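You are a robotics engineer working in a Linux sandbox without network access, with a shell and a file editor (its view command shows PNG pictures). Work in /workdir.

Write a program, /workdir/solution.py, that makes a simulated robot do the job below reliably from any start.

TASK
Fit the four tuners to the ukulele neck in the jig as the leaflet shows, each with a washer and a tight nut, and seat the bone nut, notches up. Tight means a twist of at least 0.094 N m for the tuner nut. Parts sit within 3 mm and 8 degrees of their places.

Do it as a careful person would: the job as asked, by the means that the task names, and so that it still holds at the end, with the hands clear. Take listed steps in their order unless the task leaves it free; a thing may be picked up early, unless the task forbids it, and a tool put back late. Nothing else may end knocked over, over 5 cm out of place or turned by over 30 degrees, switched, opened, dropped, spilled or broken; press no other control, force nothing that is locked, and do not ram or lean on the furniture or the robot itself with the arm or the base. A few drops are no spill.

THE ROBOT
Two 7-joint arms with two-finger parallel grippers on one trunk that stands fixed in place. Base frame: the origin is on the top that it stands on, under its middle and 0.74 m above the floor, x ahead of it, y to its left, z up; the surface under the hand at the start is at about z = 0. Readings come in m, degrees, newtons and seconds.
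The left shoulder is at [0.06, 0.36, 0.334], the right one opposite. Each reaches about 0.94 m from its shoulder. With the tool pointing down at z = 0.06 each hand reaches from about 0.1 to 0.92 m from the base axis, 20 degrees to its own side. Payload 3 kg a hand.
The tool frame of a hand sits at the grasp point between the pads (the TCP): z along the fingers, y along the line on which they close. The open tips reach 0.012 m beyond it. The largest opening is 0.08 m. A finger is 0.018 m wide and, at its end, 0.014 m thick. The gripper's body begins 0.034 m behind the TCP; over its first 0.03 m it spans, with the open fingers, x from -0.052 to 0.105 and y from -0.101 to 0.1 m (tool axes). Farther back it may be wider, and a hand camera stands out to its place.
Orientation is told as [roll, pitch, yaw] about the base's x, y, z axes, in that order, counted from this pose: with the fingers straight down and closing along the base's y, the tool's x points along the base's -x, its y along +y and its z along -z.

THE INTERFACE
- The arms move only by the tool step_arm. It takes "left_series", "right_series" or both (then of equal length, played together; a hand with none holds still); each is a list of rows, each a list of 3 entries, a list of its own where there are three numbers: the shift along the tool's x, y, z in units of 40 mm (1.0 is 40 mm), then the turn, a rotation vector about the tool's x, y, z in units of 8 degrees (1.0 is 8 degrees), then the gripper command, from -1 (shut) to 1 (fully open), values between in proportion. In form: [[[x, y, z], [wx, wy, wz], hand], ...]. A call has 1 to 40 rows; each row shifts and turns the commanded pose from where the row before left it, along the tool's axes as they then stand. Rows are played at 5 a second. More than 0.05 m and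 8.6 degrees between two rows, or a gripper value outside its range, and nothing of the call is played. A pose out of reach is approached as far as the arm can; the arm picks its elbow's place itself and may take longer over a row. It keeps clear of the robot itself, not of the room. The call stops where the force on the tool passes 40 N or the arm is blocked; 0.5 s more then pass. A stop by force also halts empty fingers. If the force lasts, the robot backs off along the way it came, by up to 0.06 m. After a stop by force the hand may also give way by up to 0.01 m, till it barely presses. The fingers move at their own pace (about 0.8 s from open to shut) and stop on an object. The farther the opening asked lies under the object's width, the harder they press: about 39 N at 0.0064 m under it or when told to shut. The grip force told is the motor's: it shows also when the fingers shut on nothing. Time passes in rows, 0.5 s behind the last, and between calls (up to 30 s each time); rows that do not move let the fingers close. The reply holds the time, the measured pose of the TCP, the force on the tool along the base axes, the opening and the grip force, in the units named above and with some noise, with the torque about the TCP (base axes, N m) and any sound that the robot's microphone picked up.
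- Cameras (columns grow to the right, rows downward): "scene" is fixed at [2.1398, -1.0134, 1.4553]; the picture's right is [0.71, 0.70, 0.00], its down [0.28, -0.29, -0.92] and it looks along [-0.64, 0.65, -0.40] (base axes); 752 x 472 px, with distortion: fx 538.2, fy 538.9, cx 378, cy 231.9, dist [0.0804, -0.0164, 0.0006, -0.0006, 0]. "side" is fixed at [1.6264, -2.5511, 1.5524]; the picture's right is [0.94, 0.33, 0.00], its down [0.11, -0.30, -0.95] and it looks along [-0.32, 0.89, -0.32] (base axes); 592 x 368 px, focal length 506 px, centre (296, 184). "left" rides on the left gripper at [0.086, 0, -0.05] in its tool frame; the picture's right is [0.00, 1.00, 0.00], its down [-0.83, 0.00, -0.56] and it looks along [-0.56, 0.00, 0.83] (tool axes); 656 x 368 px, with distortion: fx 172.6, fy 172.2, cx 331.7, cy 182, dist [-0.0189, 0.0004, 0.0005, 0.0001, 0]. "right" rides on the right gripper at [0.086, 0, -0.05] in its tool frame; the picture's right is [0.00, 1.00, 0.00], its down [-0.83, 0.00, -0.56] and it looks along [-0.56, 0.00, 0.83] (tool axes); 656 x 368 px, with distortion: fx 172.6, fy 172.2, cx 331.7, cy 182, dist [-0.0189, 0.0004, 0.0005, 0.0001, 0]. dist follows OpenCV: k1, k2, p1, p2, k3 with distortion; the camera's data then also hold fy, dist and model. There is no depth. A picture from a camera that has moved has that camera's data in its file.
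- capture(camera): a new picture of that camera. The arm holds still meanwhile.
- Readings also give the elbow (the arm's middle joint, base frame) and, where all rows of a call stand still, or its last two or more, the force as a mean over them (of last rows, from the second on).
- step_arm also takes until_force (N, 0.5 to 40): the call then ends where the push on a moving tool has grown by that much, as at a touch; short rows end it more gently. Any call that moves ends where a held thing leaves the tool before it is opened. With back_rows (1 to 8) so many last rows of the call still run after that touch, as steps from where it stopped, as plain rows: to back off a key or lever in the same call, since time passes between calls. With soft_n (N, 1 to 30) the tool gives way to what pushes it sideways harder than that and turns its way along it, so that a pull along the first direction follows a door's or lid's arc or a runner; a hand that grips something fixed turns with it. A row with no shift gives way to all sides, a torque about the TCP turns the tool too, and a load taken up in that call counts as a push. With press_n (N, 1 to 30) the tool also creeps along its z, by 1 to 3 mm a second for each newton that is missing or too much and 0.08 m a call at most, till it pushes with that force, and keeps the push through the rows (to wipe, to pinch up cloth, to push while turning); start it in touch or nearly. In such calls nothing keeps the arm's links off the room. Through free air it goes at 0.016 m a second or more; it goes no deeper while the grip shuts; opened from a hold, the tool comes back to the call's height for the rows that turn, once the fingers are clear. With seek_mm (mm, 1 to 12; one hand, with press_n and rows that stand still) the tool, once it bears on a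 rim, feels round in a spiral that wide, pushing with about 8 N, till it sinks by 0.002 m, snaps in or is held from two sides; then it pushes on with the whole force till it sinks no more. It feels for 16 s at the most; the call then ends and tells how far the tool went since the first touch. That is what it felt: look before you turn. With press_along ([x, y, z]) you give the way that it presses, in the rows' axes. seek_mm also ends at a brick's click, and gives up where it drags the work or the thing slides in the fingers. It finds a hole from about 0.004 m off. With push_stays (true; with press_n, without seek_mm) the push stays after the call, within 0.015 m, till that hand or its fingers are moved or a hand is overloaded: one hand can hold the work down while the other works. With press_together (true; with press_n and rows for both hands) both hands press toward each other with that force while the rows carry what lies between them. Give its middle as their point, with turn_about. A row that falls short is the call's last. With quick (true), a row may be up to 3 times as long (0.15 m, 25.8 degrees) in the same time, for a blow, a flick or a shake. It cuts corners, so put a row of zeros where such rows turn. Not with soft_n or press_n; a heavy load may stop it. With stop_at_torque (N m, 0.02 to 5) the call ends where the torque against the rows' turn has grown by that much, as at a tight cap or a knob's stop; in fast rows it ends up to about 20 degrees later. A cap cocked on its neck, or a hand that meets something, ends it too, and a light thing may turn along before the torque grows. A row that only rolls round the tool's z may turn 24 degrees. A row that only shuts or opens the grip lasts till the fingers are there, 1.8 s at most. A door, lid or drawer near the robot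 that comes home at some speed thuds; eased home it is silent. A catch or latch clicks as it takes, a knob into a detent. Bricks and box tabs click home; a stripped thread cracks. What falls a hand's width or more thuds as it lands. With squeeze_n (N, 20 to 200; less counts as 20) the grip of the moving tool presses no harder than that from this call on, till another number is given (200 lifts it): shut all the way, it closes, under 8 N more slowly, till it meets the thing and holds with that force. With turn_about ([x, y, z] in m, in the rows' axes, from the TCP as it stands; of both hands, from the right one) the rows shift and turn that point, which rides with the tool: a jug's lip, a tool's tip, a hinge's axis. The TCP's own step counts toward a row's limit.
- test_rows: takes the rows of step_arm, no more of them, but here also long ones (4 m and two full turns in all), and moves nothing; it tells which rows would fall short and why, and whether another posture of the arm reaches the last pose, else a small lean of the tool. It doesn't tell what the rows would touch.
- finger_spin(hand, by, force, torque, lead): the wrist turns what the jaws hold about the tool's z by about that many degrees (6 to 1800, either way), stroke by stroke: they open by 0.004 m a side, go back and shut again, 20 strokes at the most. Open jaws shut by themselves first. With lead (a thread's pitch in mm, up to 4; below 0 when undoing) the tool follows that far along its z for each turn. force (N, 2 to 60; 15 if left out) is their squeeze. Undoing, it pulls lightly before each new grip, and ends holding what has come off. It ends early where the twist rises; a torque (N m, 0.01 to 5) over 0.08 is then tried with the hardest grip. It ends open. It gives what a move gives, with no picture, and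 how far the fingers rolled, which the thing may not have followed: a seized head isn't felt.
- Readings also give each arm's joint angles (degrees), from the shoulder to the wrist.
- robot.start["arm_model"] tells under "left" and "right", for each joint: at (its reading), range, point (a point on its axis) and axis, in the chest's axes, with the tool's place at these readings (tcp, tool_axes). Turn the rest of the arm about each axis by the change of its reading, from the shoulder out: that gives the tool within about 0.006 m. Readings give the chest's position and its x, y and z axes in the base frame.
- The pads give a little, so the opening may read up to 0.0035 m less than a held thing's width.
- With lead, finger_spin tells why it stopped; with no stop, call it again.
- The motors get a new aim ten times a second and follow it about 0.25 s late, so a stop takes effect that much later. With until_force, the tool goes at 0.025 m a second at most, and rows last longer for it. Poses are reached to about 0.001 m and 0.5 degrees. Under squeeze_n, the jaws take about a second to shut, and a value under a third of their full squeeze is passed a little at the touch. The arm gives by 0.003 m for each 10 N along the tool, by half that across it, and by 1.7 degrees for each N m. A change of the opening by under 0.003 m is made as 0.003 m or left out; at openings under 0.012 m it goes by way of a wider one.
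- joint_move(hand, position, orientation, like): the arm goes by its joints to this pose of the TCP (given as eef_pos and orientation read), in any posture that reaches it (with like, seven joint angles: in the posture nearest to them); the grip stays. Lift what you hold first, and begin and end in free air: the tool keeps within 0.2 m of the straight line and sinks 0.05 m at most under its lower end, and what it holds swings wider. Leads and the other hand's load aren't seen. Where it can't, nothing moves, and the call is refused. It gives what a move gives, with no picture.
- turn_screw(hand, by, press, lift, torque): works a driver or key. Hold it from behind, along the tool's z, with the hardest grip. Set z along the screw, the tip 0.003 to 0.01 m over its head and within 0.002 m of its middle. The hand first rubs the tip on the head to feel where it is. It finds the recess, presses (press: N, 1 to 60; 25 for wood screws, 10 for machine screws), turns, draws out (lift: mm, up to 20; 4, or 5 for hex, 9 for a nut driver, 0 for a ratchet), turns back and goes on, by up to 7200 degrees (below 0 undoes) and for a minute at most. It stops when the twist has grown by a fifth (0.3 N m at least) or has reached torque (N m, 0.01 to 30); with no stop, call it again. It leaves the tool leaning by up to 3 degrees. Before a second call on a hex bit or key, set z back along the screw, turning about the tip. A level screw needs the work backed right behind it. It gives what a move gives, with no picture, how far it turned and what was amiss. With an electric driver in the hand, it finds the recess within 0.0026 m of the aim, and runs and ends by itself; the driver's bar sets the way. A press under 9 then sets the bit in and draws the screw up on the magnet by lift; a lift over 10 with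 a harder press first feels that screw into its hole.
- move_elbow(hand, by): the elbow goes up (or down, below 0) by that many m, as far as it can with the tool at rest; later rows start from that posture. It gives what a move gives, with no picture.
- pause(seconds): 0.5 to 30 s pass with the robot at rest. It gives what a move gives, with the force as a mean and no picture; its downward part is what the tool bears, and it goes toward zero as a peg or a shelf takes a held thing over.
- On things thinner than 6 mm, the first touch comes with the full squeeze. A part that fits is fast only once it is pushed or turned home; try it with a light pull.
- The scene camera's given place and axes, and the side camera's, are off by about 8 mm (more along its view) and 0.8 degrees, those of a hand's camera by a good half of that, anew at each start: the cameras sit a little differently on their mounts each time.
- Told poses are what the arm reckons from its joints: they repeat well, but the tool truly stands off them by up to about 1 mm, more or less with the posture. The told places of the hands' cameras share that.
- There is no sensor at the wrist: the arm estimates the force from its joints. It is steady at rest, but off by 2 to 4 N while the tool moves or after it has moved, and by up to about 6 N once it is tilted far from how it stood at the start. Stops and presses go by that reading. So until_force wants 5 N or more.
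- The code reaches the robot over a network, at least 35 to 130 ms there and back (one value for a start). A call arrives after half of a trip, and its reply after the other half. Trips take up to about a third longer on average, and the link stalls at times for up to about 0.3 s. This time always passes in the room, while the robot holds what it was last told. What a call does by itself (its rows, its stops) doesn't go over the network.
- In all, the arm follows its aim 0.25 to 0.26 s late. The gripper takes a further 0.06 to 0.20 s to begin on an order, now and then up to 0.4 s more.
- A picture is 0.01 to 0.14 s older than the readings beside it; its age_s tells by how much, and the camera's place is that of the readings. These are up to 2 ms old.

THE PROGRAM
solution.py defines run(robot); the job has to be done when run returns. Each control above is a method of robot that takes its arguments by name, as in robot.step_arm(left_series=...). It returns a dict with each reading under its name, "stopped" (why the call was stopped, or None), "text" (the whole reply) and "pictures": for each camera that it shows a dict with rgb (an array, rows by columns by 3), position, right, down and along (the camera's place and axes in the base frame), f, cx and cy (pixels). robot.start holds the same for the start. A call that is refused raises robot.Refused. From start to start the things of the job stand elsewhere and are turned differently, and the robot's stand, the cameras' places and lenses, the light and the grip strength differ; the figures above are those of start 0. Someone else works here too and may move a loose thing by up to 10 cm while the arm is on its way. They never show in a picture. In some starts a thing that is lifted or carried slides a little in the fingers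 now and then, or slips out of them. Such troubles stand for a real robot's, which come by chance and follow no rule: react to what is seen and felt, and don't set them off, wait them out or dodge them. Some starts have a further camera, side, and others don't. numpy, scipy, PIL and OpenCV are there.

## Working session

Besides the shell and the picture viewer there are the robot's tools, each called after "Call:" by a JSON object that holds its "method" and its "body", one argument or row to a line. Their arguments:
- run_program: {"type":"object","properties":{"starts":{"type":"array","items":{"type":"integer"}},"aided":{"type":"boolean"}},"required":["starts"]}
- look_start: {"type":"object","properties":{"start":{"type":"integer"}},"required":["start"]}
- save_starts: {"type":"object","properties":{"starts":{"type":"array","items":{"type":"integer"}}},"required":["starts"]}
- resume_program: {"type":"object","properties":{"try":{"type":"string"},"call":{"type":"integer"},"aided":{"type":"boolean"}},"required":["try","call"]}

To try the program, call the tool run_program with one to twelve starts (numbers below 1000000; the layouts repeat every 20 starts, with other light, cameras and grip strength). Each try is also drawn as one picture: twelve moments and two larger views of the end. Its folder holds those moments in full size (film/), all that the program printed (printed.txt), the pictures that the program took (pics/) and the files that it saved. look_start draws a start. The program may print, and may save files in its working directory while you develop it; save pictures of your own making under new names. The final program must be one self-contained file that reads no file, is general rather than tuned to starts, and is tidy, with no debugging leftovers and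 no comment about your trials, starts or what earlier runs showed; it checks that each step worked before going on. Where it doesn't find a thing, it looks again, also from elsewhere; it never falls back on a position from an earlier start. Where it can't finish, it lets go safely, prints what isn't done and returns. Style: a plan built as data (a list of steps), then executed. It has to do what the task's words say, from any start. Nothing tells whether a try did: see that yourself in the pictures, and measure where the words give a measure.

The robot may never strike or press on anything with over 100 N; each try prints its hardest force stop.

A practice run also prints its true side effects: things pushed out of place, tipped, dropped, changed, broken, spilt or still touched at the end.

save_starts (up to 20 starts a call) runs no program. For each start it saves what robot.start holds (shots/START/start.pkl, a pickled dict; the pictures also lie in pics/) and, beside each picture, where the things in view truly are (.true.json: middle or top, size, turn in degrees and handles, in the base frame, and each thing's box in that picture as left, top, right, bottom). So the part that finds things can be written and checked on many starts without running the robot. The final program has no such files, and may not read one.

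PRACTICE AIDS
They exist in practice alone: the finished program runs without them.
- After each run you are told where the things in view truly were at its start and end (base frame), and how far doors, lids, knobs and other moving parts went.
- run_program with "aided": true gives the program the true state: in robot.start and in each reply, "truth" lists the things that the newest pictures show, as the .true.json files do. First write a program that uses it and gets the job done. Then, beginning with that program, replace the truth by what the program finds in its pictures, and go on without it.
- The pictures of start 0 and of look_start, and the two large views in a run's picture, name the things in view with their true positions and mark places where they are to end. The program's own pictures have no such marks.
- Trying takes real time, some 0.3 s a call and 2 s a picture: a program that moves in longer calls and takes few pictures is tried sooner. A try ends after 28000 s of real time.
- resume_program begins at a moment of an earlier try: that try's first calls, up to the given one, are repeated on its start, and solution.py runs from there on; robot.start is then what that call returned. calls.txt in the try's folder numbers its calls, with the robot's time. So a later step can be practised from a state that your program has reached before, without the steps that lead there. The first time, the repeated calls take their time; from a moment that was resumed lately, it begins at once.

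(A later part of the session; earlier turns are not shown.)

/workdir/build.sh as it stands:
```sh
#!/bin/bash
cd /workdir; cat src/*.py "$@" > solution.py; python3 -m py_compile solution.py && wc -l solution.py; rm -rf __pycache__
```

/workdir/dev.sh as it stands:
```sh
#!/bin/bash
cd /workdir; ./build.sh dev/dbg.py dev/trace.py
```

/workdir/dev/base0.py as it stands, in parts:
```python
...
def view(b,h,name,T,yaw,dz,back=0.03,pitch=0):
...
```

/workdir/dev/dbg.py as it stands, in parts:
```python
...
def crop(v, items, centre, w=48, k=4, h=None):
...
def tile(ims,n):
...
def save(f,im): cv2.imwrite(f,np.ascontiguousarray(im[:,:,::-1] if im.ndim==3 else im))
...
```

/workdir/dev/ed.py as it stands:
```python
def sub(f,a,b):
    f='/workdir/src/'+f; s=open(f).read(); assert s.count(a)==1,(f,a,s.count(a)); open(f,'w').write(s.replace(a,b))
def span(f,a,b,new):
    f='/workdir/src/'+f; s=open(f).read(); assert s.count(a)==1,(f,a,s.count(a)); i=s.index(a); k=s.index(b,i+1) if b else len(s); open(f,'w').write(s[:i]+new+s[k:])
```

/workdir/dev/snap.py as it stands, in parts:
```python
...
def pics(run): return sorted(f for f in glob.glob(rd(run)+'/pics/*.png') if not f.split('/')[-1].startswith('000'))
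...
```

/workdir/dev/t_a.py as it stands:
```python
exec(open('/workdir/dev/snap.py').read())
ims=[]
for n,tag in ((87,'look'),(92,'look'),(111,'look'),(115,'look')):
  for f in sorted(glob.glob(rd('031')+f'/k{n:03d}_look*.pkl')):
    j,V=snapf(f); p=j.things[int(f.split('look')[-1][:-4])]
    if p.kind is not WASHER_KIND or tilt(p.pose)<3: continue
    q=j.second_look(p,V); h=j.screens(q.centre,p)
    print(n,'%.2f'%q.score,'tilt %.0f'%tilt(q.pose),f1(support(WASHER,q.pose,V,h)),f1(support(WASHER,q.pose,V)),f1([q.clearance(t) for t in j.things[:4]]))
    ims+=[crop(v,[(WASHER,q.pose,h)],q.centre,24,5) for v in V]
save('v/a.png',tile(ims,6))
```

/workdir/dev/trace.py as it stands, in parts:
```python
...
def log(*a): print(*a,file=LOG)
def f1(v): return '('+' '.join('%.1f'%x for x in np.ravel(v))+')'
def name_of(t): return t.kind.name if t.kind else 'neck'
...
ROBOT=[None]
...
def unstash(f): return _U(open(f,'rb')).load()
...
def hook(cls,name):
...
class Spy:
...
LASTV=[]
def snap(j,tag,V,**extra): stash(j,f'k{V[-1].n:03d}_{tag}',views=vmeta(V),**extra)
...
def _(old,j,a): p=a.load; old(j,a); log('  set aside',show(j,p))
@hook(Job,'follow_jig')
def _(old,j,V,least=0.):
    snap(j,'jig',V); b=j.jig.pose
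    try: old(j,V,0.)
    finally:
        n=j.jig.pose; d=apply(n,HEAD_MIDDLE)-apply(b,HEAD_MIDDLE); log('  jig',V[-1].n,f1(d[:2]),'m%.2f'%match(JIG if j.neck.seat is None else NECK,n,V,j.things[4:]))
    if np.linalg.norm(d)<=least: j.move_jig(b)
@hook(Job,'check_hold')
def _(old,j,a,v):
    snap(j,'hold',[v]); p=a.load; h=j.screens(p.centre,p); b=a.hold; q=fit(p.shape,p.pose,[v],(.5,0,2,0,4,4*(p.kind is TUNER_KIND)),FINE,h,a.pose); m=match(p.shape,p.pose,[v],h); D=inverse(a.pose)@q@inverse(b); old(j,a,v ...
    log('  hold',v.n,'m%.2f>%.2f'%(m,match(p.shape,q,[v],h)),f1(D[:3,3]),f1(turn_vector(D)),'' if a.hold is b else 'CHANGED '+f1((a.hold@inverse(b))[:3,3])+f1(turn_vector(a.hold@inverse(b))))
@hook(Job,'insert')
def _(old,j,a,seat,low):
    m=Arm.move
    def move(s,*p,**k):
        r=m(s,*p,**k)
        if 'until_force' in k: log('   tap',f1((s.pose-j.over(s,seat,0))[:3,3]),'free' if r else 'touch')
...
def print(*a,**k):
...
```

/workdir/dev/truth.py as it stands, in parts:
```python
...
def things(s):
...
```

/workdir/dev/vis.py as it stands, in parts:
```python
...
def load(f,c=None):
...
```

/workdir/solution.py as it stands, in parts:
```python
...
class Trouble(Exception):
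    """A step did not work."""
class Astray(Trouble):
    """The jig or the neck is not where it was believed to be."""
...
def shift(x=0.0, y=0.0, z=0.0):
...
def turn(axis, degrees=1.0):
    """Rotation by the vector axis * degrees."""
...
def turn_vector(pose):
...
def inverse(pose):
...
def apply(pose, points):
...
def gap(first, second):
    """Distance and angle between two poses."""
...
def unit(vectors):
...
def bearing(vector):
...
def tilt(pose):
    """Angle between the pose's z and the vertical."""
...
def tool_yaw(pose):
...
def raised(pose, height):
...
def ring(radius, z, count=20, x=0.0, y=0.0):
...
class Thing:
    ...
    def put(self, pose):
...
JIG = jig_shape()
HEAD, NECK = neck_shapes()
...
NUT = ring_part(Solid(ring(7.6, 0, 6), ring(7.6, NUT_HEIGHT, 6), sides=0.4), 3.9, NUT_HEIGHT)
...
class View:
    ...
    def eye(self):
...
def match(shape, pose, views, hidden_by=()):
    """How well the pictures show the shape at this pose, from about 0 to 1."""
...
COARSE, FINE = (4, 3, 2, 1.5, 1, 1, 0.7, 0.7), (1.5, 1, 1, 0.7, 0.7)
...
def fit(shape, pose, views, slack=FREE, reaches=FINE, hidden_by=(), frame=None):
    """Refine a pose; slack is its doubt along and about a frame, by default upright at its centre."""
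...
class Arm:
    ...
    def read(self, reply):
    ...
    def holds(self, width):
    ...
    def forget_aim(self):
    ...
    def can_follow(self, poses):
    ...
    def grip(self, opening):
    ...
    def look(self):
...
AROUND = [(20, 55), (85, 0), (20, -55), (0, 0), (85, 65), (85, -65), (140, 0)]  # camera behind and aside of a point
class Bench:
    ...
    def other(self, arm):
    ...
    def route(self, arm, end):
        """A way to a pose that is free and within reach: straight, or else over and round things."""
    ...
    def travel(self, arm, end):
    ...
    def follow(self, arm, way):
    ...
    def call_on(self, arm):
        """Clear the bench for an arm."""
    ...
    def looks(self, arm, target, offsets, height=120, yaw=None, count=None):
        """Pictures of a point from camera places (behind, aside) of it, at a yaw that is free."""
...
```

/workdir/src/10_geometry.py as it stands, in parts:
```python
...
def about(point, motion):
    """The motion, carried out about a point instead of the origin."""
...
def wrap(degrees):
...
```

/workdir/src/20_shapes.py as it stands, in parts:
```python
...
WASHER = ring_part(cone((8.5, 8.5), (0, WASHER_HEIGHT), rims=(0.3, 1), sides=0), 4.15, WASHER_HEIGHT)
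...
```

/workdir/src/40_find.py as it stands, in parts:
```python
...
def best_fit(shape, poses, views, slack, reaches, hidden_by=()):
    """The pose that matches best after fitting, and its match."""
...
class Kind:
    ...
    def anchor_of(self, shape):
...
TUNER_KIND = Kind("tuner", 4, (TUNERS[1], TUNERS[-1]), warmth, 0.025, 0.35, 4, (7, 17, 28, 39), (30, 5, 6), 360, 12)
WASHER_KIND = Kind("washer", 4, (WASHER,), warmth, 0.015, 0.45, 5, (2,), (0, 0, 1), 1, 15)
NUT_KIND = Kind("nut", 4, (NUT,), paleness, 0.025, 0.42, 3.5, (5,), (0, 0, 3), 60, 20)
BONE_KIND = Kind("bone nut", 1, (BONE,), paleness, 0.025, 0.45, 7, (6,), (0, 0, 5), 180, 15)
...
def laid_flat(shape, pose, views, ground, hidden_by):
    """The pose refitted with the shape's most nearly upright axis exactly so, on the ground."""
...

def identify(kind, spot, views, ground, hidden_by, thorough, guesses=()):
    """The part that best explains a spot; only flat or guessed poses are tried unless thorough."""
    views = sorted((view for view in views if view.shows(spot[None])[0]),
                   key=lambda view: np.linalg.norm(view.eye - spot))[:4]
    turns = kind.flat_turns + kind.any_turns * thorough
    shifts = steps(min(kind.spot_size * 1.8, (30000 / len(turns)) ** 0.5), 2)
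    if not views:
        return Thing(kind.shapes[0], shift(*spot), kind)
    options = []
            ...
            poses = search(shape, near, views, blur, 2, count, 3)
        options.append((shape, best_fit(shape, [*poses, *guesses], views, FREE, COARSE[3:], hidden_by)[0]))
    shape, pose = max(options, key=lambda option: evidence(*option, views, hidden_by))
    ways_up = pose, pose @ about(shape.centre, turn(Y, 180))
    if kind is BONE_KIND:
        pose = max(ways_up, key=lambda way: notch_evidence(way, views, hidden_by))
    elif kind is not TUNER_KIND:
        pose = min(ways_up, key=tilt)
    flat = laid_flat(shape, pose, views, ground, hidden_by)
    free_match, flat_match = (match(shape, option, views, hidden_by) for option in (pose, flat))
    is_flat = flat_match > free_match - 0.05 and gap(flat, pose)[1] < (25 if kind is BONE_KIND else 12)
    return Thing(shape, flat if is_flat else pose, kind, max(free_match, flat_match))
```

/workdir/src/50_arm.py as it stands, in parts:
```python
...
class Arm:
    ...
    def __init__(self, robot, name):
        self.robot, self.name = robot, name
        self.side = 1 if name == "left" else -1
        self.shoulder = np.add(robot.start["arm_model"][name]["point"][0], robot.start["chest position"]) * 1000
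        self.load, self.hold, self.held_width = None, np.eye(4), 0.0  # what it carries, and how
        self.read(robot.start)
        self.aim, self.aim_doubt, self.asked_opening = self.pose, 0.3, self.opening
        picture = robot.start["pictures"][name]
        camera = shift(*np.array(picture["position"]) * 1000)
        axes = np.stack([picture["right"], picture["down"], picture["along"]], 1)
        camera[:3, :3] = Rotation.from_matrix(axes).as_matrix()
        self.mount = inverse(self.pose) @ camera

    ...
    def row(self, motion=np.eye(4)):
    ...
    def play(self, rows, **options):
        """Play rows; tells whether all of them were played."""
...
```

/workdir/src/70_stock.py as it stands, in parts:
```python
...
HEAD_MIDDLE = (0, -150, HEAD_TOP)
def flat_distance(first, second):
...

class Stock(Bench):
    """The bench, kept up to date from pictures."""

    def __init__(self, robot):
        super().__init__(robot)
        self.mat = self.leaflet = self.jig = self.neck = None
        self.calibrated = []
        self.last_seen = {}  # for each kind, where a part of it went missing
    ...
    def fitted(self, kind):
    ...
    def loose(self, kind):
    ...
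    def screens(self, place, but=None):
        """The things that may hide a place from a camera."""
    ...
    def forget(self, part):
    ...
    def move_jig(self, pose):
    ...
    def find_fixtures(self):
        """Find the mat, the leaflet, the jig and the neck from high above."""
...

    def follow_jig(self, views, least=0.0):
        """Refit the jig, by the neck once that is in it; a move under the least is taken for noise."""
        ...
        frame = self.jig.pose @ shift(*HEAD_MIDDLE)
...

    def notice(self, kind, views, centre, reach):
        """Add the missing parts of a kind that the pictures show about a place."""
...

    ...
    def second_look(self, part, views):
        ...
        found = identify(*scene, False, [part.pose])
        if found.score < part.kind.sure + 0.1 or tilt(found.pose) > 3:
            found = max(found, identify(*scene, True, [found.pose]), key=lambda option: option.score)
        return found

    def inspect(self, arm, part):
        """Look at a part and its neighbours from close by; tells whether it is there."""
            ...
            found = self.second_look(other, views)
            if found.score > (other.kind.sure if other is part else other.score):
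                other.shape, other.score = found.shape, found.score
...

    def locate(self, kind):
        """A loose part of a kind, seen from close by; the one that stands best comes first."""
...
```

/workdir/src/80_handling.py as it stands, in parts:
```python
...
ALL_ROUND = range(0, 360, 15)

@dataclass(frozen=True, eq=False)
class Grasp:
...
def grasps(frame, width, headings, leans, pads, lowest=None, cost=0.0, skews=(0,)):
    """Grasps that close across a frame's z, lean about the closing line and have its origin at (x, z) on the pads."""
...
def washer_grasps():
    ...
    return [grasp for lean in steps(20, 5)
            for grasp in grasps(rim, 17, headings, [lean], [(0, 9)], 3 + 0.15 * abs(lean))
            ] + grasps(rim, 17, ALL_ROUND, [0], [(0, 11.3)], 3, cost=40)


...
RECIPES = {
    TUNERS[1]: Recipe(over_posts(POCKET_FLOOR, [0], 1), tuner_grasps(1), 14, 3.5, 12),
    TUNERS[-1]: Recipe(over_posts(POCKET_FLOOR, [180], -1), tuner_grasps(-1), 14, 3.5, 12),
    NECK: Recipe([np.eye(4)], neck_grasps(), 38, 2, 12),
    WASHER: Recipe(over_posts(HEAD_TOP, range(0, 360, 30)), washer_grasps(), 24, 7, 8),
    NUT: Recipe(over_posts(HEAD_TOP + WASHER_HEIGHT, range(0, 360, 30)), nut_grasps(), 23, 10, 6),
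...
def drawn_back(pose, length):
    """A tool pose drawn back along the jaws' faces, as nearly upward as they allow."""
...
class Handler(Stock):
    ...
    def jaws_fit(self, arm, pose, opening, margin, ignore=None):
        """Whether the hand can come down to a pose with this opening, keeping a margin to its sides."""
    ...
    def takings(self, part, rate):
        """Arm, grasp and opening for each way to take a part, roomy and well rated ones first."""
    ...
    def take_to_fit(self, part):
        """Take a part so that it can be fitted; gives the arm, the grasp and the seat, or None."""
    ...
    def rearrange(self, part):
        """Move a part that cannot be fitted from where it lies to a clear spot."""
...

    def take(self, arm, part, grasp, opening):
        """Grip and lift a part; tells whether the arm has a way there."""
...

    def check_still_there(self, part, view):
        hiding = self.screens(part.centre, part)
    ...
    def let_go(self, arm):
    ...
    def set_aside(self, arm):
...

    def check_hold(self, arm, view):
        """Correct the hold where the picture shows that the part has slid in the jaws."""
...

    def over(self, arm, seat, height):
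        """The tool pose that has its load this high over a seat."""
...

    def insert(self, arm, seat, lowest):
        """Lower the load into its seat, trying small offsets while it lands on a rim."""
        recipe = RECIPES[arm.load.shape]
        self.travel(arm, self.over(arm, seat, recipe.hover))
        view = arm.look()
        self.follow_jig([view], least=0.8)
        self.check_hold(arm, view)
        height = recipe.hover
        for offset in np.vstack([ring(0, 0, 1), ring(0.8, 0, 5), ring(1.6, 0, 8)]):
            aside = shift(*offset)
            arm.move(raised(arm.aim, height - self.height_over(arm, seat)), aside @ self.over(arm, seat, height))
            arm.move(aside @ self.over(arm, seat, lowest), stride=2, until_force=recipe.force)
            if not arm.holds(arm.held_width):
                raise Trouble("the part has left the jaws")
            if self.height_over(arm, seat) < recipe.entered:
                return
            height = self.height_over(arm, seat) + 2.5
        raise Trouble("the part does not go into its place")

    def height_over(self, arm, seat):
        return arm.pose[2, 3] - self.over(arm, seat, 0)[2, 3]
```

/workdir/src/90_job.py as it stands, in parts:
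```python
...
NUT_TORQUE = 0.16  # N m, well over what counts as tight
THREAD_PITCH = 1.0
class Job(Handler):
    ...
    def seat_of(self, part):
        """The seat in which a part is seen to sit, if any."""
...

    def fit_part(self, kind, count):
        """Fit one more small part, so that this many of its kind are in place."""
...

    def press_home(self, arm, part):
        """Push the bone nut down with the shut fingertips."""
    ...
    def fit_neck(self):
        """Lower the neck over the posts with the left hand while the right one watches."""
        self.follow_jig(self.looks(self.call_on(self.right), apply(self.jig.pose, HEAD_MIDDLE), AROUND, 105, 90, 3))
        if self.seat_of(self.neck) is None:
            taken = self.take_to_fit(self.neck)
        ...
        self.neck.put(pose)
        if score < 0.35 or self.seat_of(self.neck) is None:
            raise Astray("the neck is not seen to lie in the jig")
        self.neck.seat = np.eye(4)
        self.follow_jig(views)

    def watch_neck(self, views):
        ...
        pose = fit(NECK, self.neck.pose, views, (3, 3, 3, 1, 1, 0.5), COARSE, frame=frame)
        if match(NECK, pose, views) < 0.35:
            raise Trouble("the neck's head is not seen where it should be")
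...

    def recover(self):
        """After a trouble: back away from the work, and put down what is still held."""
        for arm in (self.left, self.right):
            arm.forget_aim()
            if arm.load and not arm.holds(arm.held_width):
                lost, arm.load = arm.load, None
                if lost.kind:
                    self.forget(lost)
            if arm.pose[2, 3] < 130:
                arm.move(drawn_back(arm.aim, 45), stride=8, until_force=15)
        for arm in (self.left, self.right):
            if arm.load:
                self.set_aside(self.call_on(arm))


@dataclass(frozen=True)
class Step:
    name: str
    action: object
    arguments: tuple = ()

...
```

View /workdir/v/a.png

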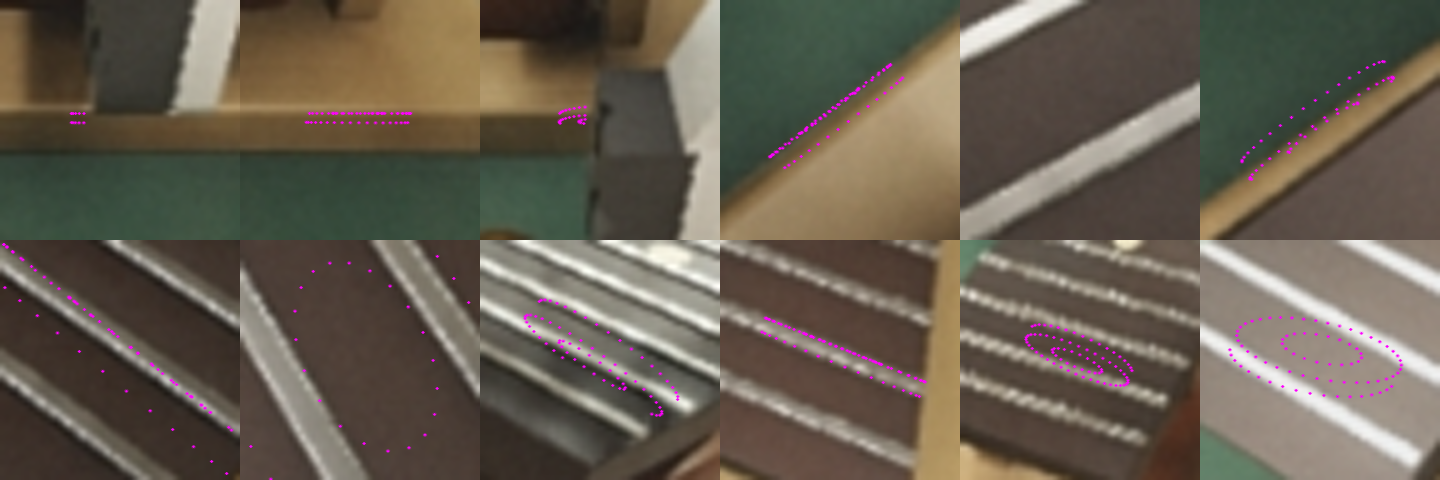

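```bash
cd /workdir; cat > dev/e.py <<'E'
exec(open('/workdir/dev/ed.py').read())
F='src/40_find.py'
sub(F,'''    flat = laid_flat(shape, pose, views, ground, hidden_by)
    free_match, flat_match = (match(shape, option, views, hidden_by) for option in (pose, flat))
''','''    flat = laid_flat(shape, pose, views, ground, hidden_by)
    free_match, flat_match = (likeness(kind, shape, option, spot, views, hidden_by) for option in (pose, flat))
''')
sub(F,'''def identify(kind,''','''def likeness(kind, shape, pose, spot, views, hidden_by):
    """The match of a part near a spot; seen edge-on, a washer would match any straight line."""
    if np.linalg.norm(apply(pose, kind.anchor_of(shape)) - spot) > 25:
        return 0.0
    if kind is WASHER_KIND:
        views = [view for view in views if abs(unit(view.eye - pose[:3, 3]) @ pose[:3, 2]) > 0.55]
    return match(shape, pose, views, hidden_by)


def identify(kind,''')
F='src/70_stock.py'
span(F,'    def follow_jig(','    def notice(','''    def follow_jig(self, arm, yaw=None):
        """Measure the jig anew with an arm's camera, by the neck once that is in it."""
        frame = self.jig.pose @ shift(*HEAD_MIDDLE)
        views = self.looks(arm, frame[:3, 3], AROUND, 105, yaw, 3)
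        shape, hiding = (JIG, self.things[3:]) if self.neck.seat is None else (NECK, self.things[4:])
        hiding = [thing for thing in hiding if thing in self.screens(frame[:3, 3], arm.load)]
        pose = fit(shape, self.jig.pose, views, (2, 2, 0, 0, 0, 0.5), COARSE, hiding, frame)
        if match(shape, pose, views, hiding) < 0.3:
            raise Astray("the jig is not where it was")
        self.move_jig(pose)
        return views

''')
sub(F,'''        if found.score < part.kind.sure + 0.1 or tilt(found.pose) > 3:
''','''        if found.score < least_match(part) + 0.1 or tilt(found.pose) > 3:
''')
sub(F,'''(other.kind.sure if other is part else other.score)''','''(least_match(part) if other is part else other.score)''')
sub(F,'''class Stock(Bench):''','''def least_match(part):
    """Less proof is needed of a part that has just been put in its seat."""
    return part.kind.sure * (1.0 if part.seat is None else 0.7)


class Stock(Bench):''')
F='src/80_handling.py'
sub(F,'''            for grasp in grasps(rim, 17, headings, [lean], [(0, 9)], 3 + 0.15 * abs(lean))
            ] + grasps(rim, 17, ALL_ROUND, [0], [(0, 11.3)], 3, cost=40)''','''            for grasp in grasps(rim, 17, headings, [lean], [(0, 9)], 9.5)
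            ] + grasps(rim, 17, ALL_ROUND, [0], [(0, 11.3)], 9.5, cost=40)''')
sub(F,"washer_grasps(), 24, 7, 8)","washer_grasps(), 24, 15, 5)")
span(F,'    def take(self','    def check_still_there','''    def reach_round(self, arm, part, grasp, opening):
        """Bring the open jaws down round a part; tells whether the arm has a way there."""
        pose = part.pose @ grasp.pose
        self.call_on(arm).asked_opening = opening
        way = self.route(arm, drawn_back(pose, 40))
        if way is None or not arm.can_follow(way + [pose]):
            return False
        self.follow(arm, way)
        self.check_still_there(part, arm.look())
        arm.move(drawn_back(pose, 20), stride=10)
        arm.move(pose, stride=4, until_force=8)
        if gap(arm.pose, pose)[0] > 2:
            raise Trouble("the jaws met something on their way down")
        return True

    def take(self, arm, part, grasp, opening):
        """Grip and lift a part; tells whether the arm has a way there."""
        if not self.reach_round(arm, part, grasp, opening):
            return False
        miss = (inverse(arm.pose) @ part.pose @ grasp.pose)[:3, 3]
        arm.grip(0)
        if not arm.holds(grasp.width):
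            arm.grip(opening)
            raise Trouble("the jaws did not close on the part")
        arm.load, arm.hold, arm.held_width = part, shift(miss[0], 0, miss[2]) @ grasp.hold, grasp.width
        if not arm.move(raised(arm.aim, 60 if part is self.neck else 25), stride=8) or not arm.holds(grasp.width):
            raise Trouble("the part did not come up with the jaws")
        return True

''')
span(F,'    def check_hold(','    def over(','''    def check_hold(self, arm, views):
        pass

''')
span(F,'    def insert(','    def height_over','''    def insert(self, arm, seat, lowest):
        """Lower the load into its seat, trying small offsets while it lands on a rim."""
        recipe = RECIPES[arm.load.shape]
        views = self.follow_jig(arm, tool_yaw(self.over(arm, seat, 0)))
        self.travel(arm, self.over(arm, seat, recipe.hover))
        self.check_hold(arm, views + [arm.look()])
        height = recipe.hover
        for offset in np.vstack([ring(0, 0, 1), ring(0.8, 0, 5), ring(1.6, 0, 8)]):
            aside = shift(*offset)
            if offset.any():
                arm.move(raised(arm.aim, height - self.height_over(arm, seat)), aside @ self.over(arm, seat, height))
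            arm.move(aside @ self.over(arm, seat, lowest), stride=2, until_force=recipe.force)
            if self.height_over(arm, seat) < recipe.entered or not arm.holds(arm.held_width):
                return
            height = self.height_over(arm, seat) + 2.5
        raise Trouble("the part does not go into its place")

''')
F='src/90_job.py'
span(F,'    def fit_part(','    def press_home','''    def post_under(self, nut):
        """The seat of the post on which a nut stands upright, if any."""
        local = inverse(self.jig.pose) @ nut.pose
        seat = min(RECIPES[NUT].seats, key=lambda seat: sum(gap(seat, local)))
        return seat if flat_distance(seat[:3, 3], local[:3, 3]) < 2.2 and tilt(local) < 12 else None

    def fit_part(self, kind, count):
        """Fit one more small part, so that this many of its kind are in place."""
        for _ in range(4):
            if len(self.fitted(kind)) >= count:
                return
            part = self.locate(kind)
            try:
                if kind is NUT_KIND and self.post_under(part) is not None:
                    self.finish_nut(part)
                elif self.seat_of(part) is not None:
                    part.seat = self.seat_of(part)
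                else:
                    self.bring_home(part)
            finally:
                part.snags += part.seat is None
        if len(self.fitted(kind)) < count:
            raise Trouble(f"the {kind.name} could not be set up for fitting")

    def bring_home(self, part):
        taken = self.take_to_fit(part)
        if taken is None:
            return self.rearrange(part)
        arm, grasp, seat = taken
        self.insert(arm, seat, grasp.lowest)
        if part.kind is NUT_KIND and arm.holds(grasp.width):
            return self.tighten(arm, part, seat, grasp)
        self.let_go(arm)
        part.put(self.jig.pose @ seat)
        if part.kind is BONE_KIND:
            self.press_home(arm, part)
        self.confirm(arm, part, seat)

    def confirm(self, arm, part, seat):
        """Look whether a part sits in its seat."""
        part.seat = seat
        try:
            seated = self.inspect(arm, part) and part.kind is not NUT_KIND and self.seat_of(part) is not None
        finally:
            part.seat = None
        if not seated:
            raise Trouble(f"the {part.kind.name} is not seen in its place")
        part.seat = self.seat_of(part)
        self.move_jig(self.jig.pose)

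    def finish_nut(self, nut):
        """Tighten a nut that is already on its post."""
        seat = self.post_under(nut)
        nut.put(self.jig.pose @ shift(*seat[:2, 3], nut.pose[2, 3]) @ turn(Z, bearing((inverse(self.jig.pose) @ nut.pose)[:3, 0])))
        for arm, grasp, opening in self.takings(nut, lambda _, grasp: None if grasp.lowest is None else 0):
            if self.reach_round(arm, nut, grasp, opening):
                return self.tighten(arm, nut, seat, grasp)
        raise Trouble("the nut on the post cannot be reached")

    def tighten(self, arm, nut, seat, grasp):
        """Run a nut down its thread till the twist has twice risen to the torque."""
        lowest = (self.jig.pose @ seat @ grasp.pose)[2, 3]
        arm.load, arm.held_width, stops = None, grasp.width, 0
        for _ in range(8):
            arm.read(self.robot.finger_spin(hand=arm.name, by=720, force=15, torque=NUT_TORQUE, lead=THREAD_PITCH))
            arm.forget_aim()
            arm.asked_opening, height = arm.opening, arm.pose[2, 3] - lowest
            stops += "twist" in (arm.reply["stopped"] or "")
            if stops == 2:
                break
            if height < -0.5:
                arm.move(raised(arm.aim, -height))
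        self.let_go(arm)
        nut.put(raised(self.jig.pose @ seat, max(0, height)))
        if stops < 2 or height > 2:
            raise Trouble("the nut does not get tight on its washer")
        nut.seat = seat

''')
sub(F,'''        self.follow_jig(self.looks(self.call_on(self.right), apply(self.jig.pose, HEAD_MIDDLE), AROUND, 105, 90, 3))
''','''        self.follow_jig(self.call_on(self.right), 90)
''')
sub(F,'''        if score < 0.35 or self.seat_of(self.neck) is None:
            raise Astray("the neck is not seen to lie in the jig")
        self.neck.seat = np.eye(4)
        self.follow_jig(views)
''','''        if score < 0.3 or self.seat_of(self.neck) is None:
            raise Astray("the neck is not seen to lie in the jig")
        self.neck.seat = np.eye(4)
        self.move_jig(self.jig.pose)
''')
sub(F,"        if match(NECK, pose, views) < 0.35:","        if match(NECK, pose, views, self.fitted(TUNER_KIND)) < 0.28:")
span(F,'    def recover(','@dataclass','''    def recover(self):
        """After a trouble: back away from the work, and put down what is still held."""
        reply, loads = self.robot.pause(seconds=1), [self.left.load, self.right.load]
        for arm in (self.left, self.right):
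            arm.read(reply)
            arm.forget_aim()
            if arm.load and arm.opening < 0.5:
                lost, arm.load = arm.load, None
                if lost.kind:
                    self.forget(lost)
            if arm.pose[2, 3] < 130:
                arm.move(drawn_back(arm.aim, 45), stride=8, until_force=15)
        for arm in (self.left, self.right):
            if arm.load:
                self.set_aside(self.call_on(arm))
        if self.neck and self.neck in loads:
            self.find_fixtures()


''')
F='dev/trace.py'
span(F,"@hook(Job,'follow_jig')","@hook(Job,'insert')",'''@hook(Job,'follow_jig')
def _(old,j,a,yaw=None):
    b=j.jig.pose
    try: return old(j,a,yaw)
    finally:
        V=LASTV[-3:]; snap(j,'jig',V); n=j.jig.pose; d=apply(n,HEAD_MIDDLE)-apply(b,HEAD_MIDDLE); log('  jig',V[-1].n,f1(d[:2]),'m%.2f'%match(JIG if j.neck.seat is None else NECK,n,V,[t for t in j.things[4:] if t is not a.load]))
def toff(a):
    t=a.load; key={'tuner':'ukulele tuner','nut':'tuner nut','bone nut':'bone','washer':'washer','neck':'ukulele neck'}[name_of(t)]
    c=[np.array(x['centre'])*1000 for x in TRUTH.get('now',[]) if key in x['name']]
    return None if not c else (min(c,key=lambda x:np.linalg.norm(x-t.centre))-t.centre)@a.pose[:3,:3]
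@hook(Job,'check_hold')
def _(old,j,a,V):
    p=a.load; b=a.hold; v=V[-1]; o=toff(a); snap(j,'hold',V,off=o,truth=TRUTH.get('now')); m=[match(p.shape,w.tool@b,[w]) for w in V]
    try: old(j,a,V)
    finally: log('  hold',v.n,'m',' '.join('%.2f'%x for x in m),'w%.1f'%a.opening,'true',o is not None and f1(o),'' if a.hold is b else 'CHANGED '+f1(apply(a.hold,p.shape.centre)-apply(b,p.shape.centre))+f1(turn_vector(a.hold@inverse(b))))
''')
E
python3 dev/e.py; ./dev.sh; python3 -c "import ast;ast.parse(open('solution.py').read())"; OMP_NUM_THREADS=1 python3 dev/t_a.py; echo "031_start19 11" > dev/resume.txt; grep -n "==" runs/031_start19/log.txt | head -14
```

```text
1829 solution.py
87 0.75 tilt 38 (30.6 44.5) (49.0 66.9) (5.4 86.2 -5.3 12.0)
92 0.75 tilt 84 (57.2 76.6) (85.1 165.8) (4.7 90.8 -1.3 12.0)
111 0.45 tilt 32 (77.1 170.5) (78.6 173.2) (29.6 90.5 21.6 -1.4)
115 0.54 tilt 66 (86.8 160.5) (86.8 160.5) (33.2 104.4 25.2 2.2)
1:== 0 find the jig and the neck call 0 real 0
3:== 1 calibrate the left camera call 11 real 19
5:== 2 find the small parts call 28 real 39
16:== 3 calibrate the right camera call 43 real 57
18:== 4 find the tuners call 60 real 75
24:== 5 put in tuner 1 call 75 real 97
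32:== 6 put in tuner 2 call 108 real 135
40:== 7 put in tuner 3 call 141 real 176
48:== 8 put in tuner 4 call 174 real 225
56:== 9 make room for the neck call 207 real 266
57:== 10 lower the neck over the posts call 207 real 266
70:== 11 put on washer 1 call 255 real 343
81:== 12 put on washer 2 call 288 real 394
90:== 13 put on washer 3 call 321 real 440Traceback (most recent call last):
  File "/workdir/dev/e.py", line 3, in <module>
    sub(F,'''    flat = laid_flat(shape, pose, views, ground, hidden_by)
    ~~~^^^^^^^^^^^^^^^^^^^^^^^^^^^^^^^^^^^^^^^^^^^^^^^^^^^^^^^^^^^^^^^^^
        free_match, flat_match = (match(shape, option, views, hidden_by) for option in (pose, flat))
        ^^^^^^^^^^^^^^^^^^^^^^^^^^^^^^^^^^^^^^^^^^^^^^^^^^^^^^^^^^^^^^^^^^^^^^^^^^^^^^^^^^^^^^^^^^^^
    ''','''    flat = laid_flat(shape, pose, views, ground, hidden_by)
    ^^^^^^^^^^^^^^^^^^^^^^^^^^^^^^^^^^^^^^^^^^^^^^^^^^^^^^^^^^^^^^^^^^
        free_match, flat_match = (likeness(kind, shape, option, spot, views, hidden_by) for option in (pose, flat))
        ^^^^^^^^^^^^^^^^^^^^^^^^^^^^^^^^^^^^^^^^^^^^^^^^^^^^^^^^^^^^^^^^^^^^^^^^^^^^^^^^^^^^^^^^^^^^^^^^^^^^^^^^^^^
    ''')
    ^^^^
  File "<string>", line 2, in sub
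FileNotFoundError: [Errno 2] No such file or directory: '/workdir/src/src/40_find.py'
```

```bash
cd /workdir; cat dev/ed.py; sed -i "s#F='src/#F='#; s#F='dev/trace.py'#F='../dev/trace.py'#" dev/e.py; python3 dev/e.py; ./dev.sh; python3 -c "import ast;ast.parse(open('solution.py').read())"; OMP_NUM_THREADS=1 python3 dev/t_a.py
```

```text
def sub(f,a,b):
    f='/workdir/src/'+f; s=open(f).read(); assert s.count(a)==1,(f,a,s.count(a)); open(f,'w').write(s.replace(a,b))
def span(f,a,b,new):
    f='/workdir/src/'+f; s=open(f).read(); assert s.count(a)==1,(f,a,s.count(a)); i=s.index(a); k=s.index(b,i+1) if b else len(s); open(f,'w').write(s[:i]+new+s[k:])
1878 solution.py
87 0.00 tilt 37 (26.8 39.3) (45.1 60.4) (5.3 84.7 -5.4 12.0)
92 0.05 tilt 55 (4.9 112.0) (24.1 199.3) (6.7 86.2 -1.9 12.0)
111 0.00 tilt 20 (78.2 188.5) (78.2 188.5) (30.2 90.5 22.2 -0.8)
115 0.21 tilt 28 (54.4 189.3) (54.4 189.3) (30.2 97.0 22.2 -0.8)
```

Call:
{"method": "resume_program", "body": {
  "try": "031_start19",
  "call": 255,
  "aided": true
}}

```text
start 19: the program ran to its end; ended at 588 s after 217 calls; force stops 0; side effects: none; picture: runs/033_start19/film.png
truly, at the start (base frame, m): ukulele tuner middle [0.466, -0.29, 0.032], turned 36.0 degrees; ukulele tuner middle [0.529, -0.268, 0.032], turned 100.0 degrees; ukulele tuner middle [0.386, -0.341, 0.032], turned -45.0 degrees; ukulele tuner middle [0.45, -0.401, 0.022], turned 95.0 degrees; ukulele neck middle [0.59, 0.012, 0.038], turned 90.0 degrees; brass tuner washer middle [0.425, 0.268, 0.019], turned 90.0 degrees; brass tuner washer middle [0.425, 0.314, 0.019], turned 90.0 degrees; brass tuner washer middle [0.379, 0.268, 0.019], turned 90.0 degrees; brass tuner washer middle [0.379, 0.314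, 0.019], turned 90.0 degrees; white bone nut middle [0.638, 0.298, 0.015], turned -46.0 degrees; tuner nut middle [0.457, 0.407, 0.003], turned -110.0 degrees; tuner nut middle [0.599, 0.261, 0.013], turned 59.0 degrees; tuner nut middle [0.633, 0.394, 0.003], turned -154.0 degrees; tuner nut middle [0.424, 0.341, 0.013], turned -112.0 degrees; maple neck jig middle [0.425, 0.01, 0.033], turned 90.0 degrees; ukulele board middle [0.495, 0.01, 0.024], turned 90.0 degrees
truly, at the end (base frame, m): ukulele tuner middle [0.458, -0.115, 0.069], turned 89.0 degrees; ukulele tuner middle [0.458, -0.161, 0.069], turned 89.0 degrees; ukulele tuner middle [0.393, -0.115, 0.069], turned 90.0 degrees; ukulele tuner middle [0.393, -0.161, 0.069], turned 90.0 degrees; ukulele neck middle [0.425, 0.013, 0.05], turned 90.0 degrees; brass tuner washer middle [0.474, -0.121, 0.023], turned -93.0 degrees; brass tuner washer middle [0.406, -0.163, 0.073], turned 38.0 degrees; brass tuner washer middle [0.447, 0.205, 0.08], turned 138.0 degrees; white bone nut middle [0.638, 0.298, 0.015], turned -46.0 degrees; tuner nut middle [0.599, 0.261, 0.013], turned 59.0 degrees; tuner nut middle [0.633, 0.394, 0.003], turned -154.0 degrees; ukulele board middle [0.495, 0.01, 0.024], turned 90.0 degrees; maple neck jig middle [0.425, 0.01, 0.033], turned 90.0 degrees; blue guitar body middle [0.368, 0.01, -0.132], turned 90.0 degrees; guitar body board middle [0.368, 0.01, -0.162], turned 90.0 degrees; ukulele leaflet middle [0.215, 0.036, 0.133], turned 90.0 degrees
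truly, parts that move: brown carton left bottom flap turns from 90 (shut) to 0 (open) degrees: -1.1 at the start, -1.1 to -1.1 on the way, -1.1 at the end; brown carton right bottom flap turns from 90 (shut) to 0 (open) degrees: 1 at the start, 1 to 1 on the way, 1 at the end
put on washer 3: the left arm was stopped on its way
put on washer 3: the left arm was stopped on its way
put on washer 3: there is no room to take hold of the part
put on washer 3: there is no room to take hold of the part
put on washer 3: there is no room to take hold of the part
put on washer 3: there is no room to take hold of the part
```

```bash
cd /workdir; cut -c1-170 runs/033_start19/log.txt
```

```text
== 11 put on washer 1 call 0 real 0
  look 3 washer (0.8 303.7 18.0) y23 t0 s0.71 true+0.7 moved 0.4
  look 3 washer (0.4 257.5 18.0) y14 t0 s0.61 true+0.9 moved 0.6
  look 3 washer (-45.3 303.8 18.0) y11 t0 s0.73 true+0.6 moved 0.2
  look 3 nut (-0.3 330.5 10.0) y39 t0 s0.80 true+0.9 moved 0.1
  hover 4 m0.71 w68 (-0.0 -0.0 0.0)
  take left washer True tilt 0 yaw -52 open+14 cost 0 w15.4 miss (-0.3 0.0 -0.1)
  jig 7 (0.0 0.4) m0.63
  hold 8 m 0.59 0.47 0.60 0.48 w15.4 true (0.5 0.6 -1.1) 
   tap (0.1 -0.2 9.5) free
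  look 11 washer (-19.0 -173.5 72.0) y-33 t0 s0.53 true+0.4 moved 0.5
== 12 put on washer 2 call 41 real 36
  look 14 washer (-45.1 304.1 18.0) y-11 t0 s0.70 true+0.4 moved 0.7
  look 14 nut (-0.1 330.5 10.0) y-21 t0 s0.79 true+0.5 moved 0.4
  hover 15 m0.70 w68 (-0.2 -0.2 0.0)
  take left washer True tilt 0 yaw -56 open+14 cost 0 w15.7 miss (-0.2 0.0 -0.5)
  jig 18 (0.1 -0.0) m0.64
  hold 19 m 0.54 0.46 0.52 0.37 w15.4 true (1.1 0.8 -0.2) 
   tap (0.2 -0.4 9.7) free
  look 22 washer (-18.8 -127.1 72.0) y-60 t0 s0.59 true+1.0 moved 0.2
== 13 put on washer 3 call 82 real 85
  look 25 washer (-0.7 257.3 18.0) y1 t0 s0.65 true+0.6 moved 0.7
  look 25 washer (-21.9 213.3 22.3) y-4 t41 s0.00 true+50.0 moved 3.4
  noticed 25 washer (-46.4 257.5 18.0) y13 t0 s0.72 true+0.3
  hover 26 m0.59 w65 (-0.5 0.3 0.0)
  take left washer True tilt 15 yaw -59 open+14 cost 8 w14.6 miss (-0.6 0.0 1.2)
  jig 29 (-0.1 0.0) m0.60
   STOP 110 step_arm stopped in row 9 (left hand): the held thing left the tool; the commanded pose is now the measured one
!! 110 put on washer 3: the left arm was stopped on its way
 survey (19.2 -126.5 120.0)
  noticed 34 washer (54.2 -203.3 14.8) y-0 t6 s0.62 true+72.6
  look 37 washer (-44.9 257.5 18.0) y13 t0 s0.76 true+0.6 moved 0.5
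  hover 38 m0.68 w67 (0.0 0.2 0.0)
  take left washer True tilt 5 yaw -99 open+14 cost 2 w15.4 miss (0.3 0.0 -0.5)
   STOP 150 step_arm stopped in row 12 (left hand): the held thing left the tool; the commanded pose is now the measured one
  jig 38 (0.0 0.0) m0.44
!! 150 put on washer 3: the left arm was stopped on its way
 survey (30.4 161.5 121.0)
  noticed 43 washer (52.7 202.4 19.0) y4 t12 s0.60 true+67.4
  look 46 washer (52.8 -204.5 15.8) y-1 t5 s0.55 true+73.5 moved 2.0
!! 178 put on washer 3: there is no room to take hold of the part
  look 49 washer (53.2 201.5 18.4) y16 t21 s0.61 true+332.6 moved 1.3
!! 191 put on washer 3: there is no room to take hold of the part
  look 52 washer (53.0 -203.5 16.6) y4 t9 s0.65 moved 1.3
!! 204 put on washer 3: there is no room to take hold of the part
  look 55 washer (53.1 201.9 18.0) y18 t20 s0.53 true+68.4 moved 0.6
!! 217 put on washer 3: there is no room to take hold of the part
end real 330 calls 217
```

```bash
cd /workdir; cat > dev/inhand.py <<'E'
exec(open('/workdir/dev/snap.py').read())
import sys
ims=[]
for a in sys.argv[1:]:
    run,ns=a.split(':')
    for n in eval(ns):
        im=cv2.imread(pics(run)[n-1])[:,:,::-1]; c=cv2.resize(im[222:282,297:367],None,fx=4,fy=4,interpolation=cv2.INTER_CUBIC)[::-1,::-1].copy(); cv2.putText(c,f'{run}:{n}',(2,14),0,.5,(255,255,0),1); ims.append(c)
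save('v/a.png',tile(ims,6))
E
python3 dev/inhand.py '033:[5,6,7,8,16,17,18,19,26,27,28,29]'; sed -n '355,366p;396,406p' runs/033_start19/calls.txt
```

```text
355 406.3 s test_rows
356 411.6 s step_arm
357 411.7 s capture
358 411.7 s test_rows
359 413.3 s step_arm
360 413.3 s capture
361 413.4 s test_rows
362 415.0 s step_arm
363 415.0 s capture
364 415.3 s test_rows
365 417.4 s step_arm
366 418.9 s pause
396 454.5 s test_rows
397 454.5 s test_rows
398 460.5 s step_arm
399 460.5 s capture
400 462.1 s step_arm
401 464.1 s step_arm
402 465.1 s step_arm
403 466.8 s step_arm
404 467.3 s test_rows
405 470.0 s step_arm
406 471.6 s pause
```

View /workdir/v/a.png

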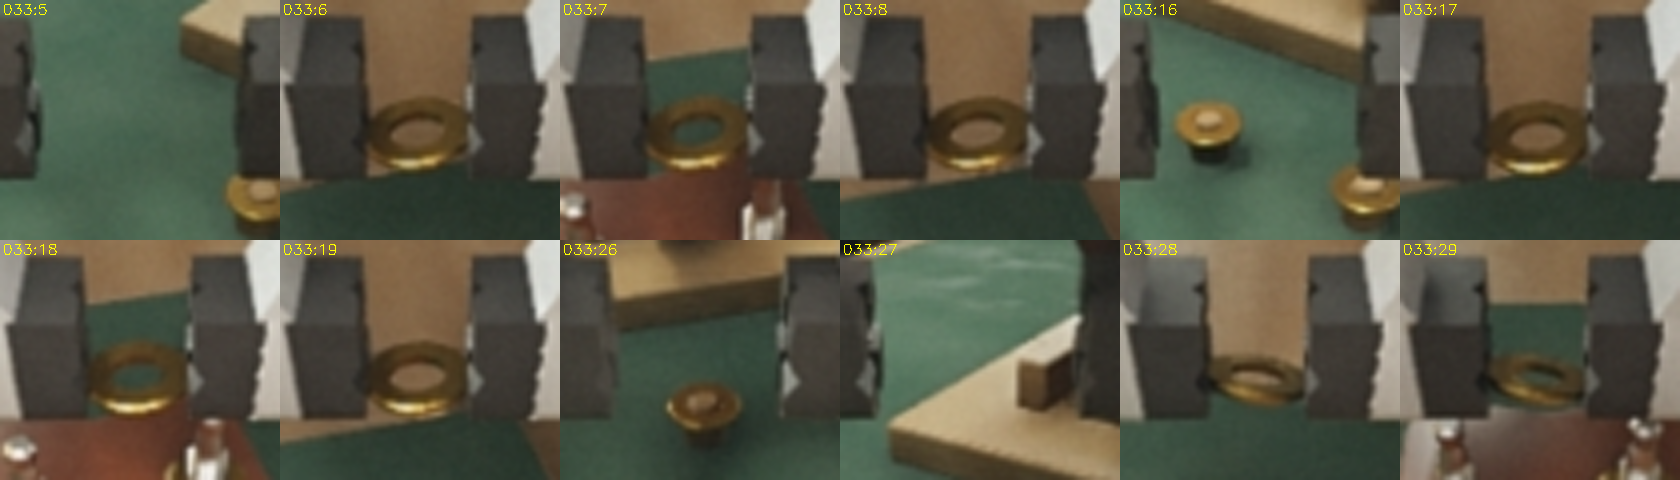

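```bash
cd /workdir; cat > dev/x1.py <<'E'

def run(robot):
    global T0; T0=_time.time(); ROBOT[0]=robot=Spy(robot)
    j=unstash('/workdir/runs/031_start19/step11.pkl')['job']; a=j.left; ims=[]
    parts=[p for p in j.loose(WASHER_KIND) if apply(inverse(j.jig.pose),p.centre)[1]>290]
    def roll(p):
        v=a.look(); q=best_fit(WASHER,[a.pose@about(apply(a.hold,WASHER.centre),turn(X,r))@a.hold for r in (-15,-7,0,7,15)],[v],(0,0,0,0,0,0),(1,))[0]
        q=fit(WASHER,q,[v],(.3,.3,1.5,6,4,0),COARSE[3:],frame=shift(*p.centre)@(a.pose-np.outer(a.pose[:,3],[0,0,0,1])+np.diag([0,0,0,1.])))
        H=inverse(a.pose)@q; ims.append(crop(v,[(WASHER,q)],p.centre,24,4)); return 'w%.1f r%.0f p%.0f z%.1f'%(a.opening,*turn_vector(H@inverse(a.hold))[:2],apply(H,WASHER.centre)[2])
    n=0
    for rep in range(2):
      for z,mode in ((5,'sq20'),(9,'sq20'),(5,16.0),(5,15.0),(9,16.0),(5,'full')):
        p=parts[n%len(parts)]; n+=1; lean=15*rep
        if not j.inspect(a,p) or p.pose[2,3]<16: log('lost'); parts.remove(p); continue
        gs=[g for g in grasps(shift(0,0,.8),17,np.arange(0,360,7.5),[lean,-lean],[(0,z)],9.5)]
        g=next(g for g in sorted(gs,key=lambda g:abs(wrap(tool_yaw(p.pose@g.pose)+80))) if j.jaws_fit(a,p.pose@g.pose,31,2))
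        j.reach_round(a,p,g,31); base=a.aim; miss=(inverse(a.pose)@p.pose@g.pose)[:3,3]
        a.asked_opening=0 if isinstance(mode,str) else mode
        a.play([a.row()],squeeze_n=20 if mode=='sq20' else 200); w0=a.opening; F=a.reply['left_finger_force']
        a.load,a.hold=p,g.hold; a.move(raised(base,25),stride=8); out=[roll(p)]; ok=True
        for k in range(2):
            ok=ok and a.move(raised(base,90),shift(80,40,90)@base,shift(-30,90,120)@base@turn(Z,25),raised(base,90),shift(80,40,90)@base,raised(base,90),raised(base,25)); out.append(roll(p))
        log('T',z,mode,'lean',lean,f1(miss),'w0 %.1f F%.0f'%(w0,F),'|'.join(out),ok)
        if ok: a.move(raised(base,.5),stride=3,until_force=6)
        a.load=None; a.grip(31); a.move(raised(a.aim,45))
    save('dbg.png',tile(ims,12))
E
./build.sh dev/dbg.py dev/trace.py dev/x1.py
```

```text
1904 solution.py
```

Call:
{"method": "resume_program", "body": {
  "try": "031_start19",
  "call": 255
}}

```text
start 19: the program crashed; ended at 568 s after 209 calls; force stops 0; side effects: none; picture: runs/034_start19/film.png
truly, at the start (base frame, m): ukulele tuner middle [0.466, -0.29, 0.032], turned 36.0 degrees; ukulele tuner middle [0.529, -0.268, 0.032], turned 100.0 degrees; ukulele tuner middle [0.386, -0.341, 0.032], turned -45.0 degrees; ukulele tuner middle [0.45, -0.401, 0.022], turned 95.0 degrees; ukulele neck middle [0.59, 0.012, 0.038], turned 90.0 degrees; brass tuner washer middle [0.425, 0.268, 0.019], turned 90.0 degrees; brass tuner washer middle [0.425, 0.314, 0.019], turned 90.0 degrees; brass tuner washer middle [0.379, 0.268, 0.019], turned 90.0 degrees; brass tuner washer middle [0.379, 0.314, 0.019], turned 90.0 degrees; white bone nut middle [0.638, 0.298, 0.015],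 turned -46.0 degrees; tuner nut middle [0.457, 0.407, 0.003], turned -110.0 degrees; tuner nut middle [0.599, 0.261, 0.013], turned 59.0 degrees; tuner nut middle [0.633, 0.394, 0.003], turned -154.0 degrees; tuner nut middle [0.424, 0.341, 0.013], turned -112.0 degrees; maple neck jig middle [0.425, 0.01, 0.033], turned 90.0 degrees; ukulele board middle [0.495, 0.01, 0.024], turned 90.0 degrees
truly, at the end (base frame, m): ukulele tuner middle [0.458, -0.115, 0.069], turned 89.0 degrees; ukulele tuner middle [0.458, -0.161, 0.069], turned 89.0 degrees; ukulele tuner middle [0.393, -0.115, 0.069], turned 90.0 degrees; ukulele tuner middle [0.393, -0.161, 0.069], turned 90.0 degrees; ukulele neck middle [0.425, 0.013, 0.05], turned 90.0 degrees; brass tuner washer middle [0.425, 0.268, 0.019], turned 90.0 degrees; brass tuner washer middle [0.425, 0.314, 0.019], turned 101.0 degrees; brass tuner washer middle [0.379, 0.268, 0.019], turned 90.0 degrees; brass tuner washer middle [0.379, 0.316, 0.019], turned 75.0 degrees; white bone nut middle [0.638, 0.298, 0.015], turned -46.0 degrees; tuner nut middle [0.457, 0.407, 0.003], turned -110.0 degrees; tuner nut middle [0.599, 0.261, 0.013], turned 59.0 degrees; tuner nut middle [0.633, 0.394, 0.003], turned -154.0 degrees; tuner nut middle [0.424, 0.341, 0.013], turned -112.0 degrees; ukulele board middle [0.495, 0.01, 0.024], turned 90.0 degrees; maple neck jig middle [0.425, 0.01, 0.033], turned 90.0 degrees
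Traceback (most recent call last):
  File "solution.py", line 1894, in run
    g=next(g for g in sorted(gs,key=lambda g:abs(wrap(tool_yaw(p.pose@g.pose)+80))) if j.jaws_fit(a,p.pose@g.pose,31,2))
StopIteration
```

```bash
cd /workdir; grep -v "look\|hover" runs/034_start19/log.txt | cut -c1-170
```

```text
T 5 sq20 lean 0 (-0.2 0.2 0.1) w0 15.9 F16 w15.9 r4 p-0 z4.1|w15.9 r4 p-0 z4.1|w15.9 r-9 p-0 z4.9 True
T 9 sq20 lean 0 (0.0 -0.1 -0.1) w0 15.9 F16 w15.9 r5 p-1 z8.8|w15.9 r1 p-0 z9.0|w15.1 r1 p1 z9.3 True
T 5 16.0 lean 0 (-0.1 -0.4 0.0) w0 16.5 F1 w16.5 r-7 p2 z4.1|w16.5 r-7 p2 z4.1|w16.5 r-7 p2 z4.2 True
   STOP 92 step_arm stopped in row 1 (left hand): the held thing left the tool; the commanded pose is now the measured one
T 5 15.0 lean 0 (-0.2 0.5 -0.5) w0 14.6 F27 w14.6 r14 p-2 z4.3|w14.6 r-5 p-4 z4.8|w14.6 r-9 p2 z5.2 True
T 9 16.0 lean 0 (-0.5 -0.3 0.5) w0 15.9 F1 w15.9 r-9 p-1 z8.7|w15.9 r-11 p-5 z8.4|w15.9 r-10 p-5 z8.6 True
T 5 full lean 0 (0.1 -0.2 -0.2) w0 15.1 F27 w15.1 r-3 p3 z4.7|w14.9 r2 p1 z6.0|w14.9 r12 p-2 z5.5 True
T 5 sq20 lean 15 (-0.2 -0.0 -0.2) w0 16.2 F16 w15.1 r0 p-1 z5.0|w15.4 r-1 p4 z6.0|w15.4 r-1 p4 z6.1 True
T 9 sq20 lean 15 (0.5 -0.1 0.2) w0 15.1 F16 w15.1 r-4 p-1 z8.8|w15.1 r-6 p2 z8.8|w15.1 r-8 p3 z9.0 True
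```

```bash
cd /workdir; cat > dev/t_a.py <<'E'
exec(open('/workdir/dev/snap.py').read())
P=pics('034'); ims=[]
for i,f in enumerate(P):
    js=json.load(open(f[:-3]+'json'))
    if js['position'][2]<0.108 and js['position'][2]>0.08:
        im=cv2.imread(f)[:,:,::-1]; c=cv2.resize(im[228:280,305:360],None,fx=4,fy=4,interpolation=cv2.INTER_CUBIC)[::-1,::-1].copy(); cv2.putText(c,f'{i}',(2,14),0,.5,(255,255,0),1); ims.append(c)
print(len(ims)); save('v/a.png',tile(ims,9))
E
python3 dev/t_a.py
```

```text
20
```

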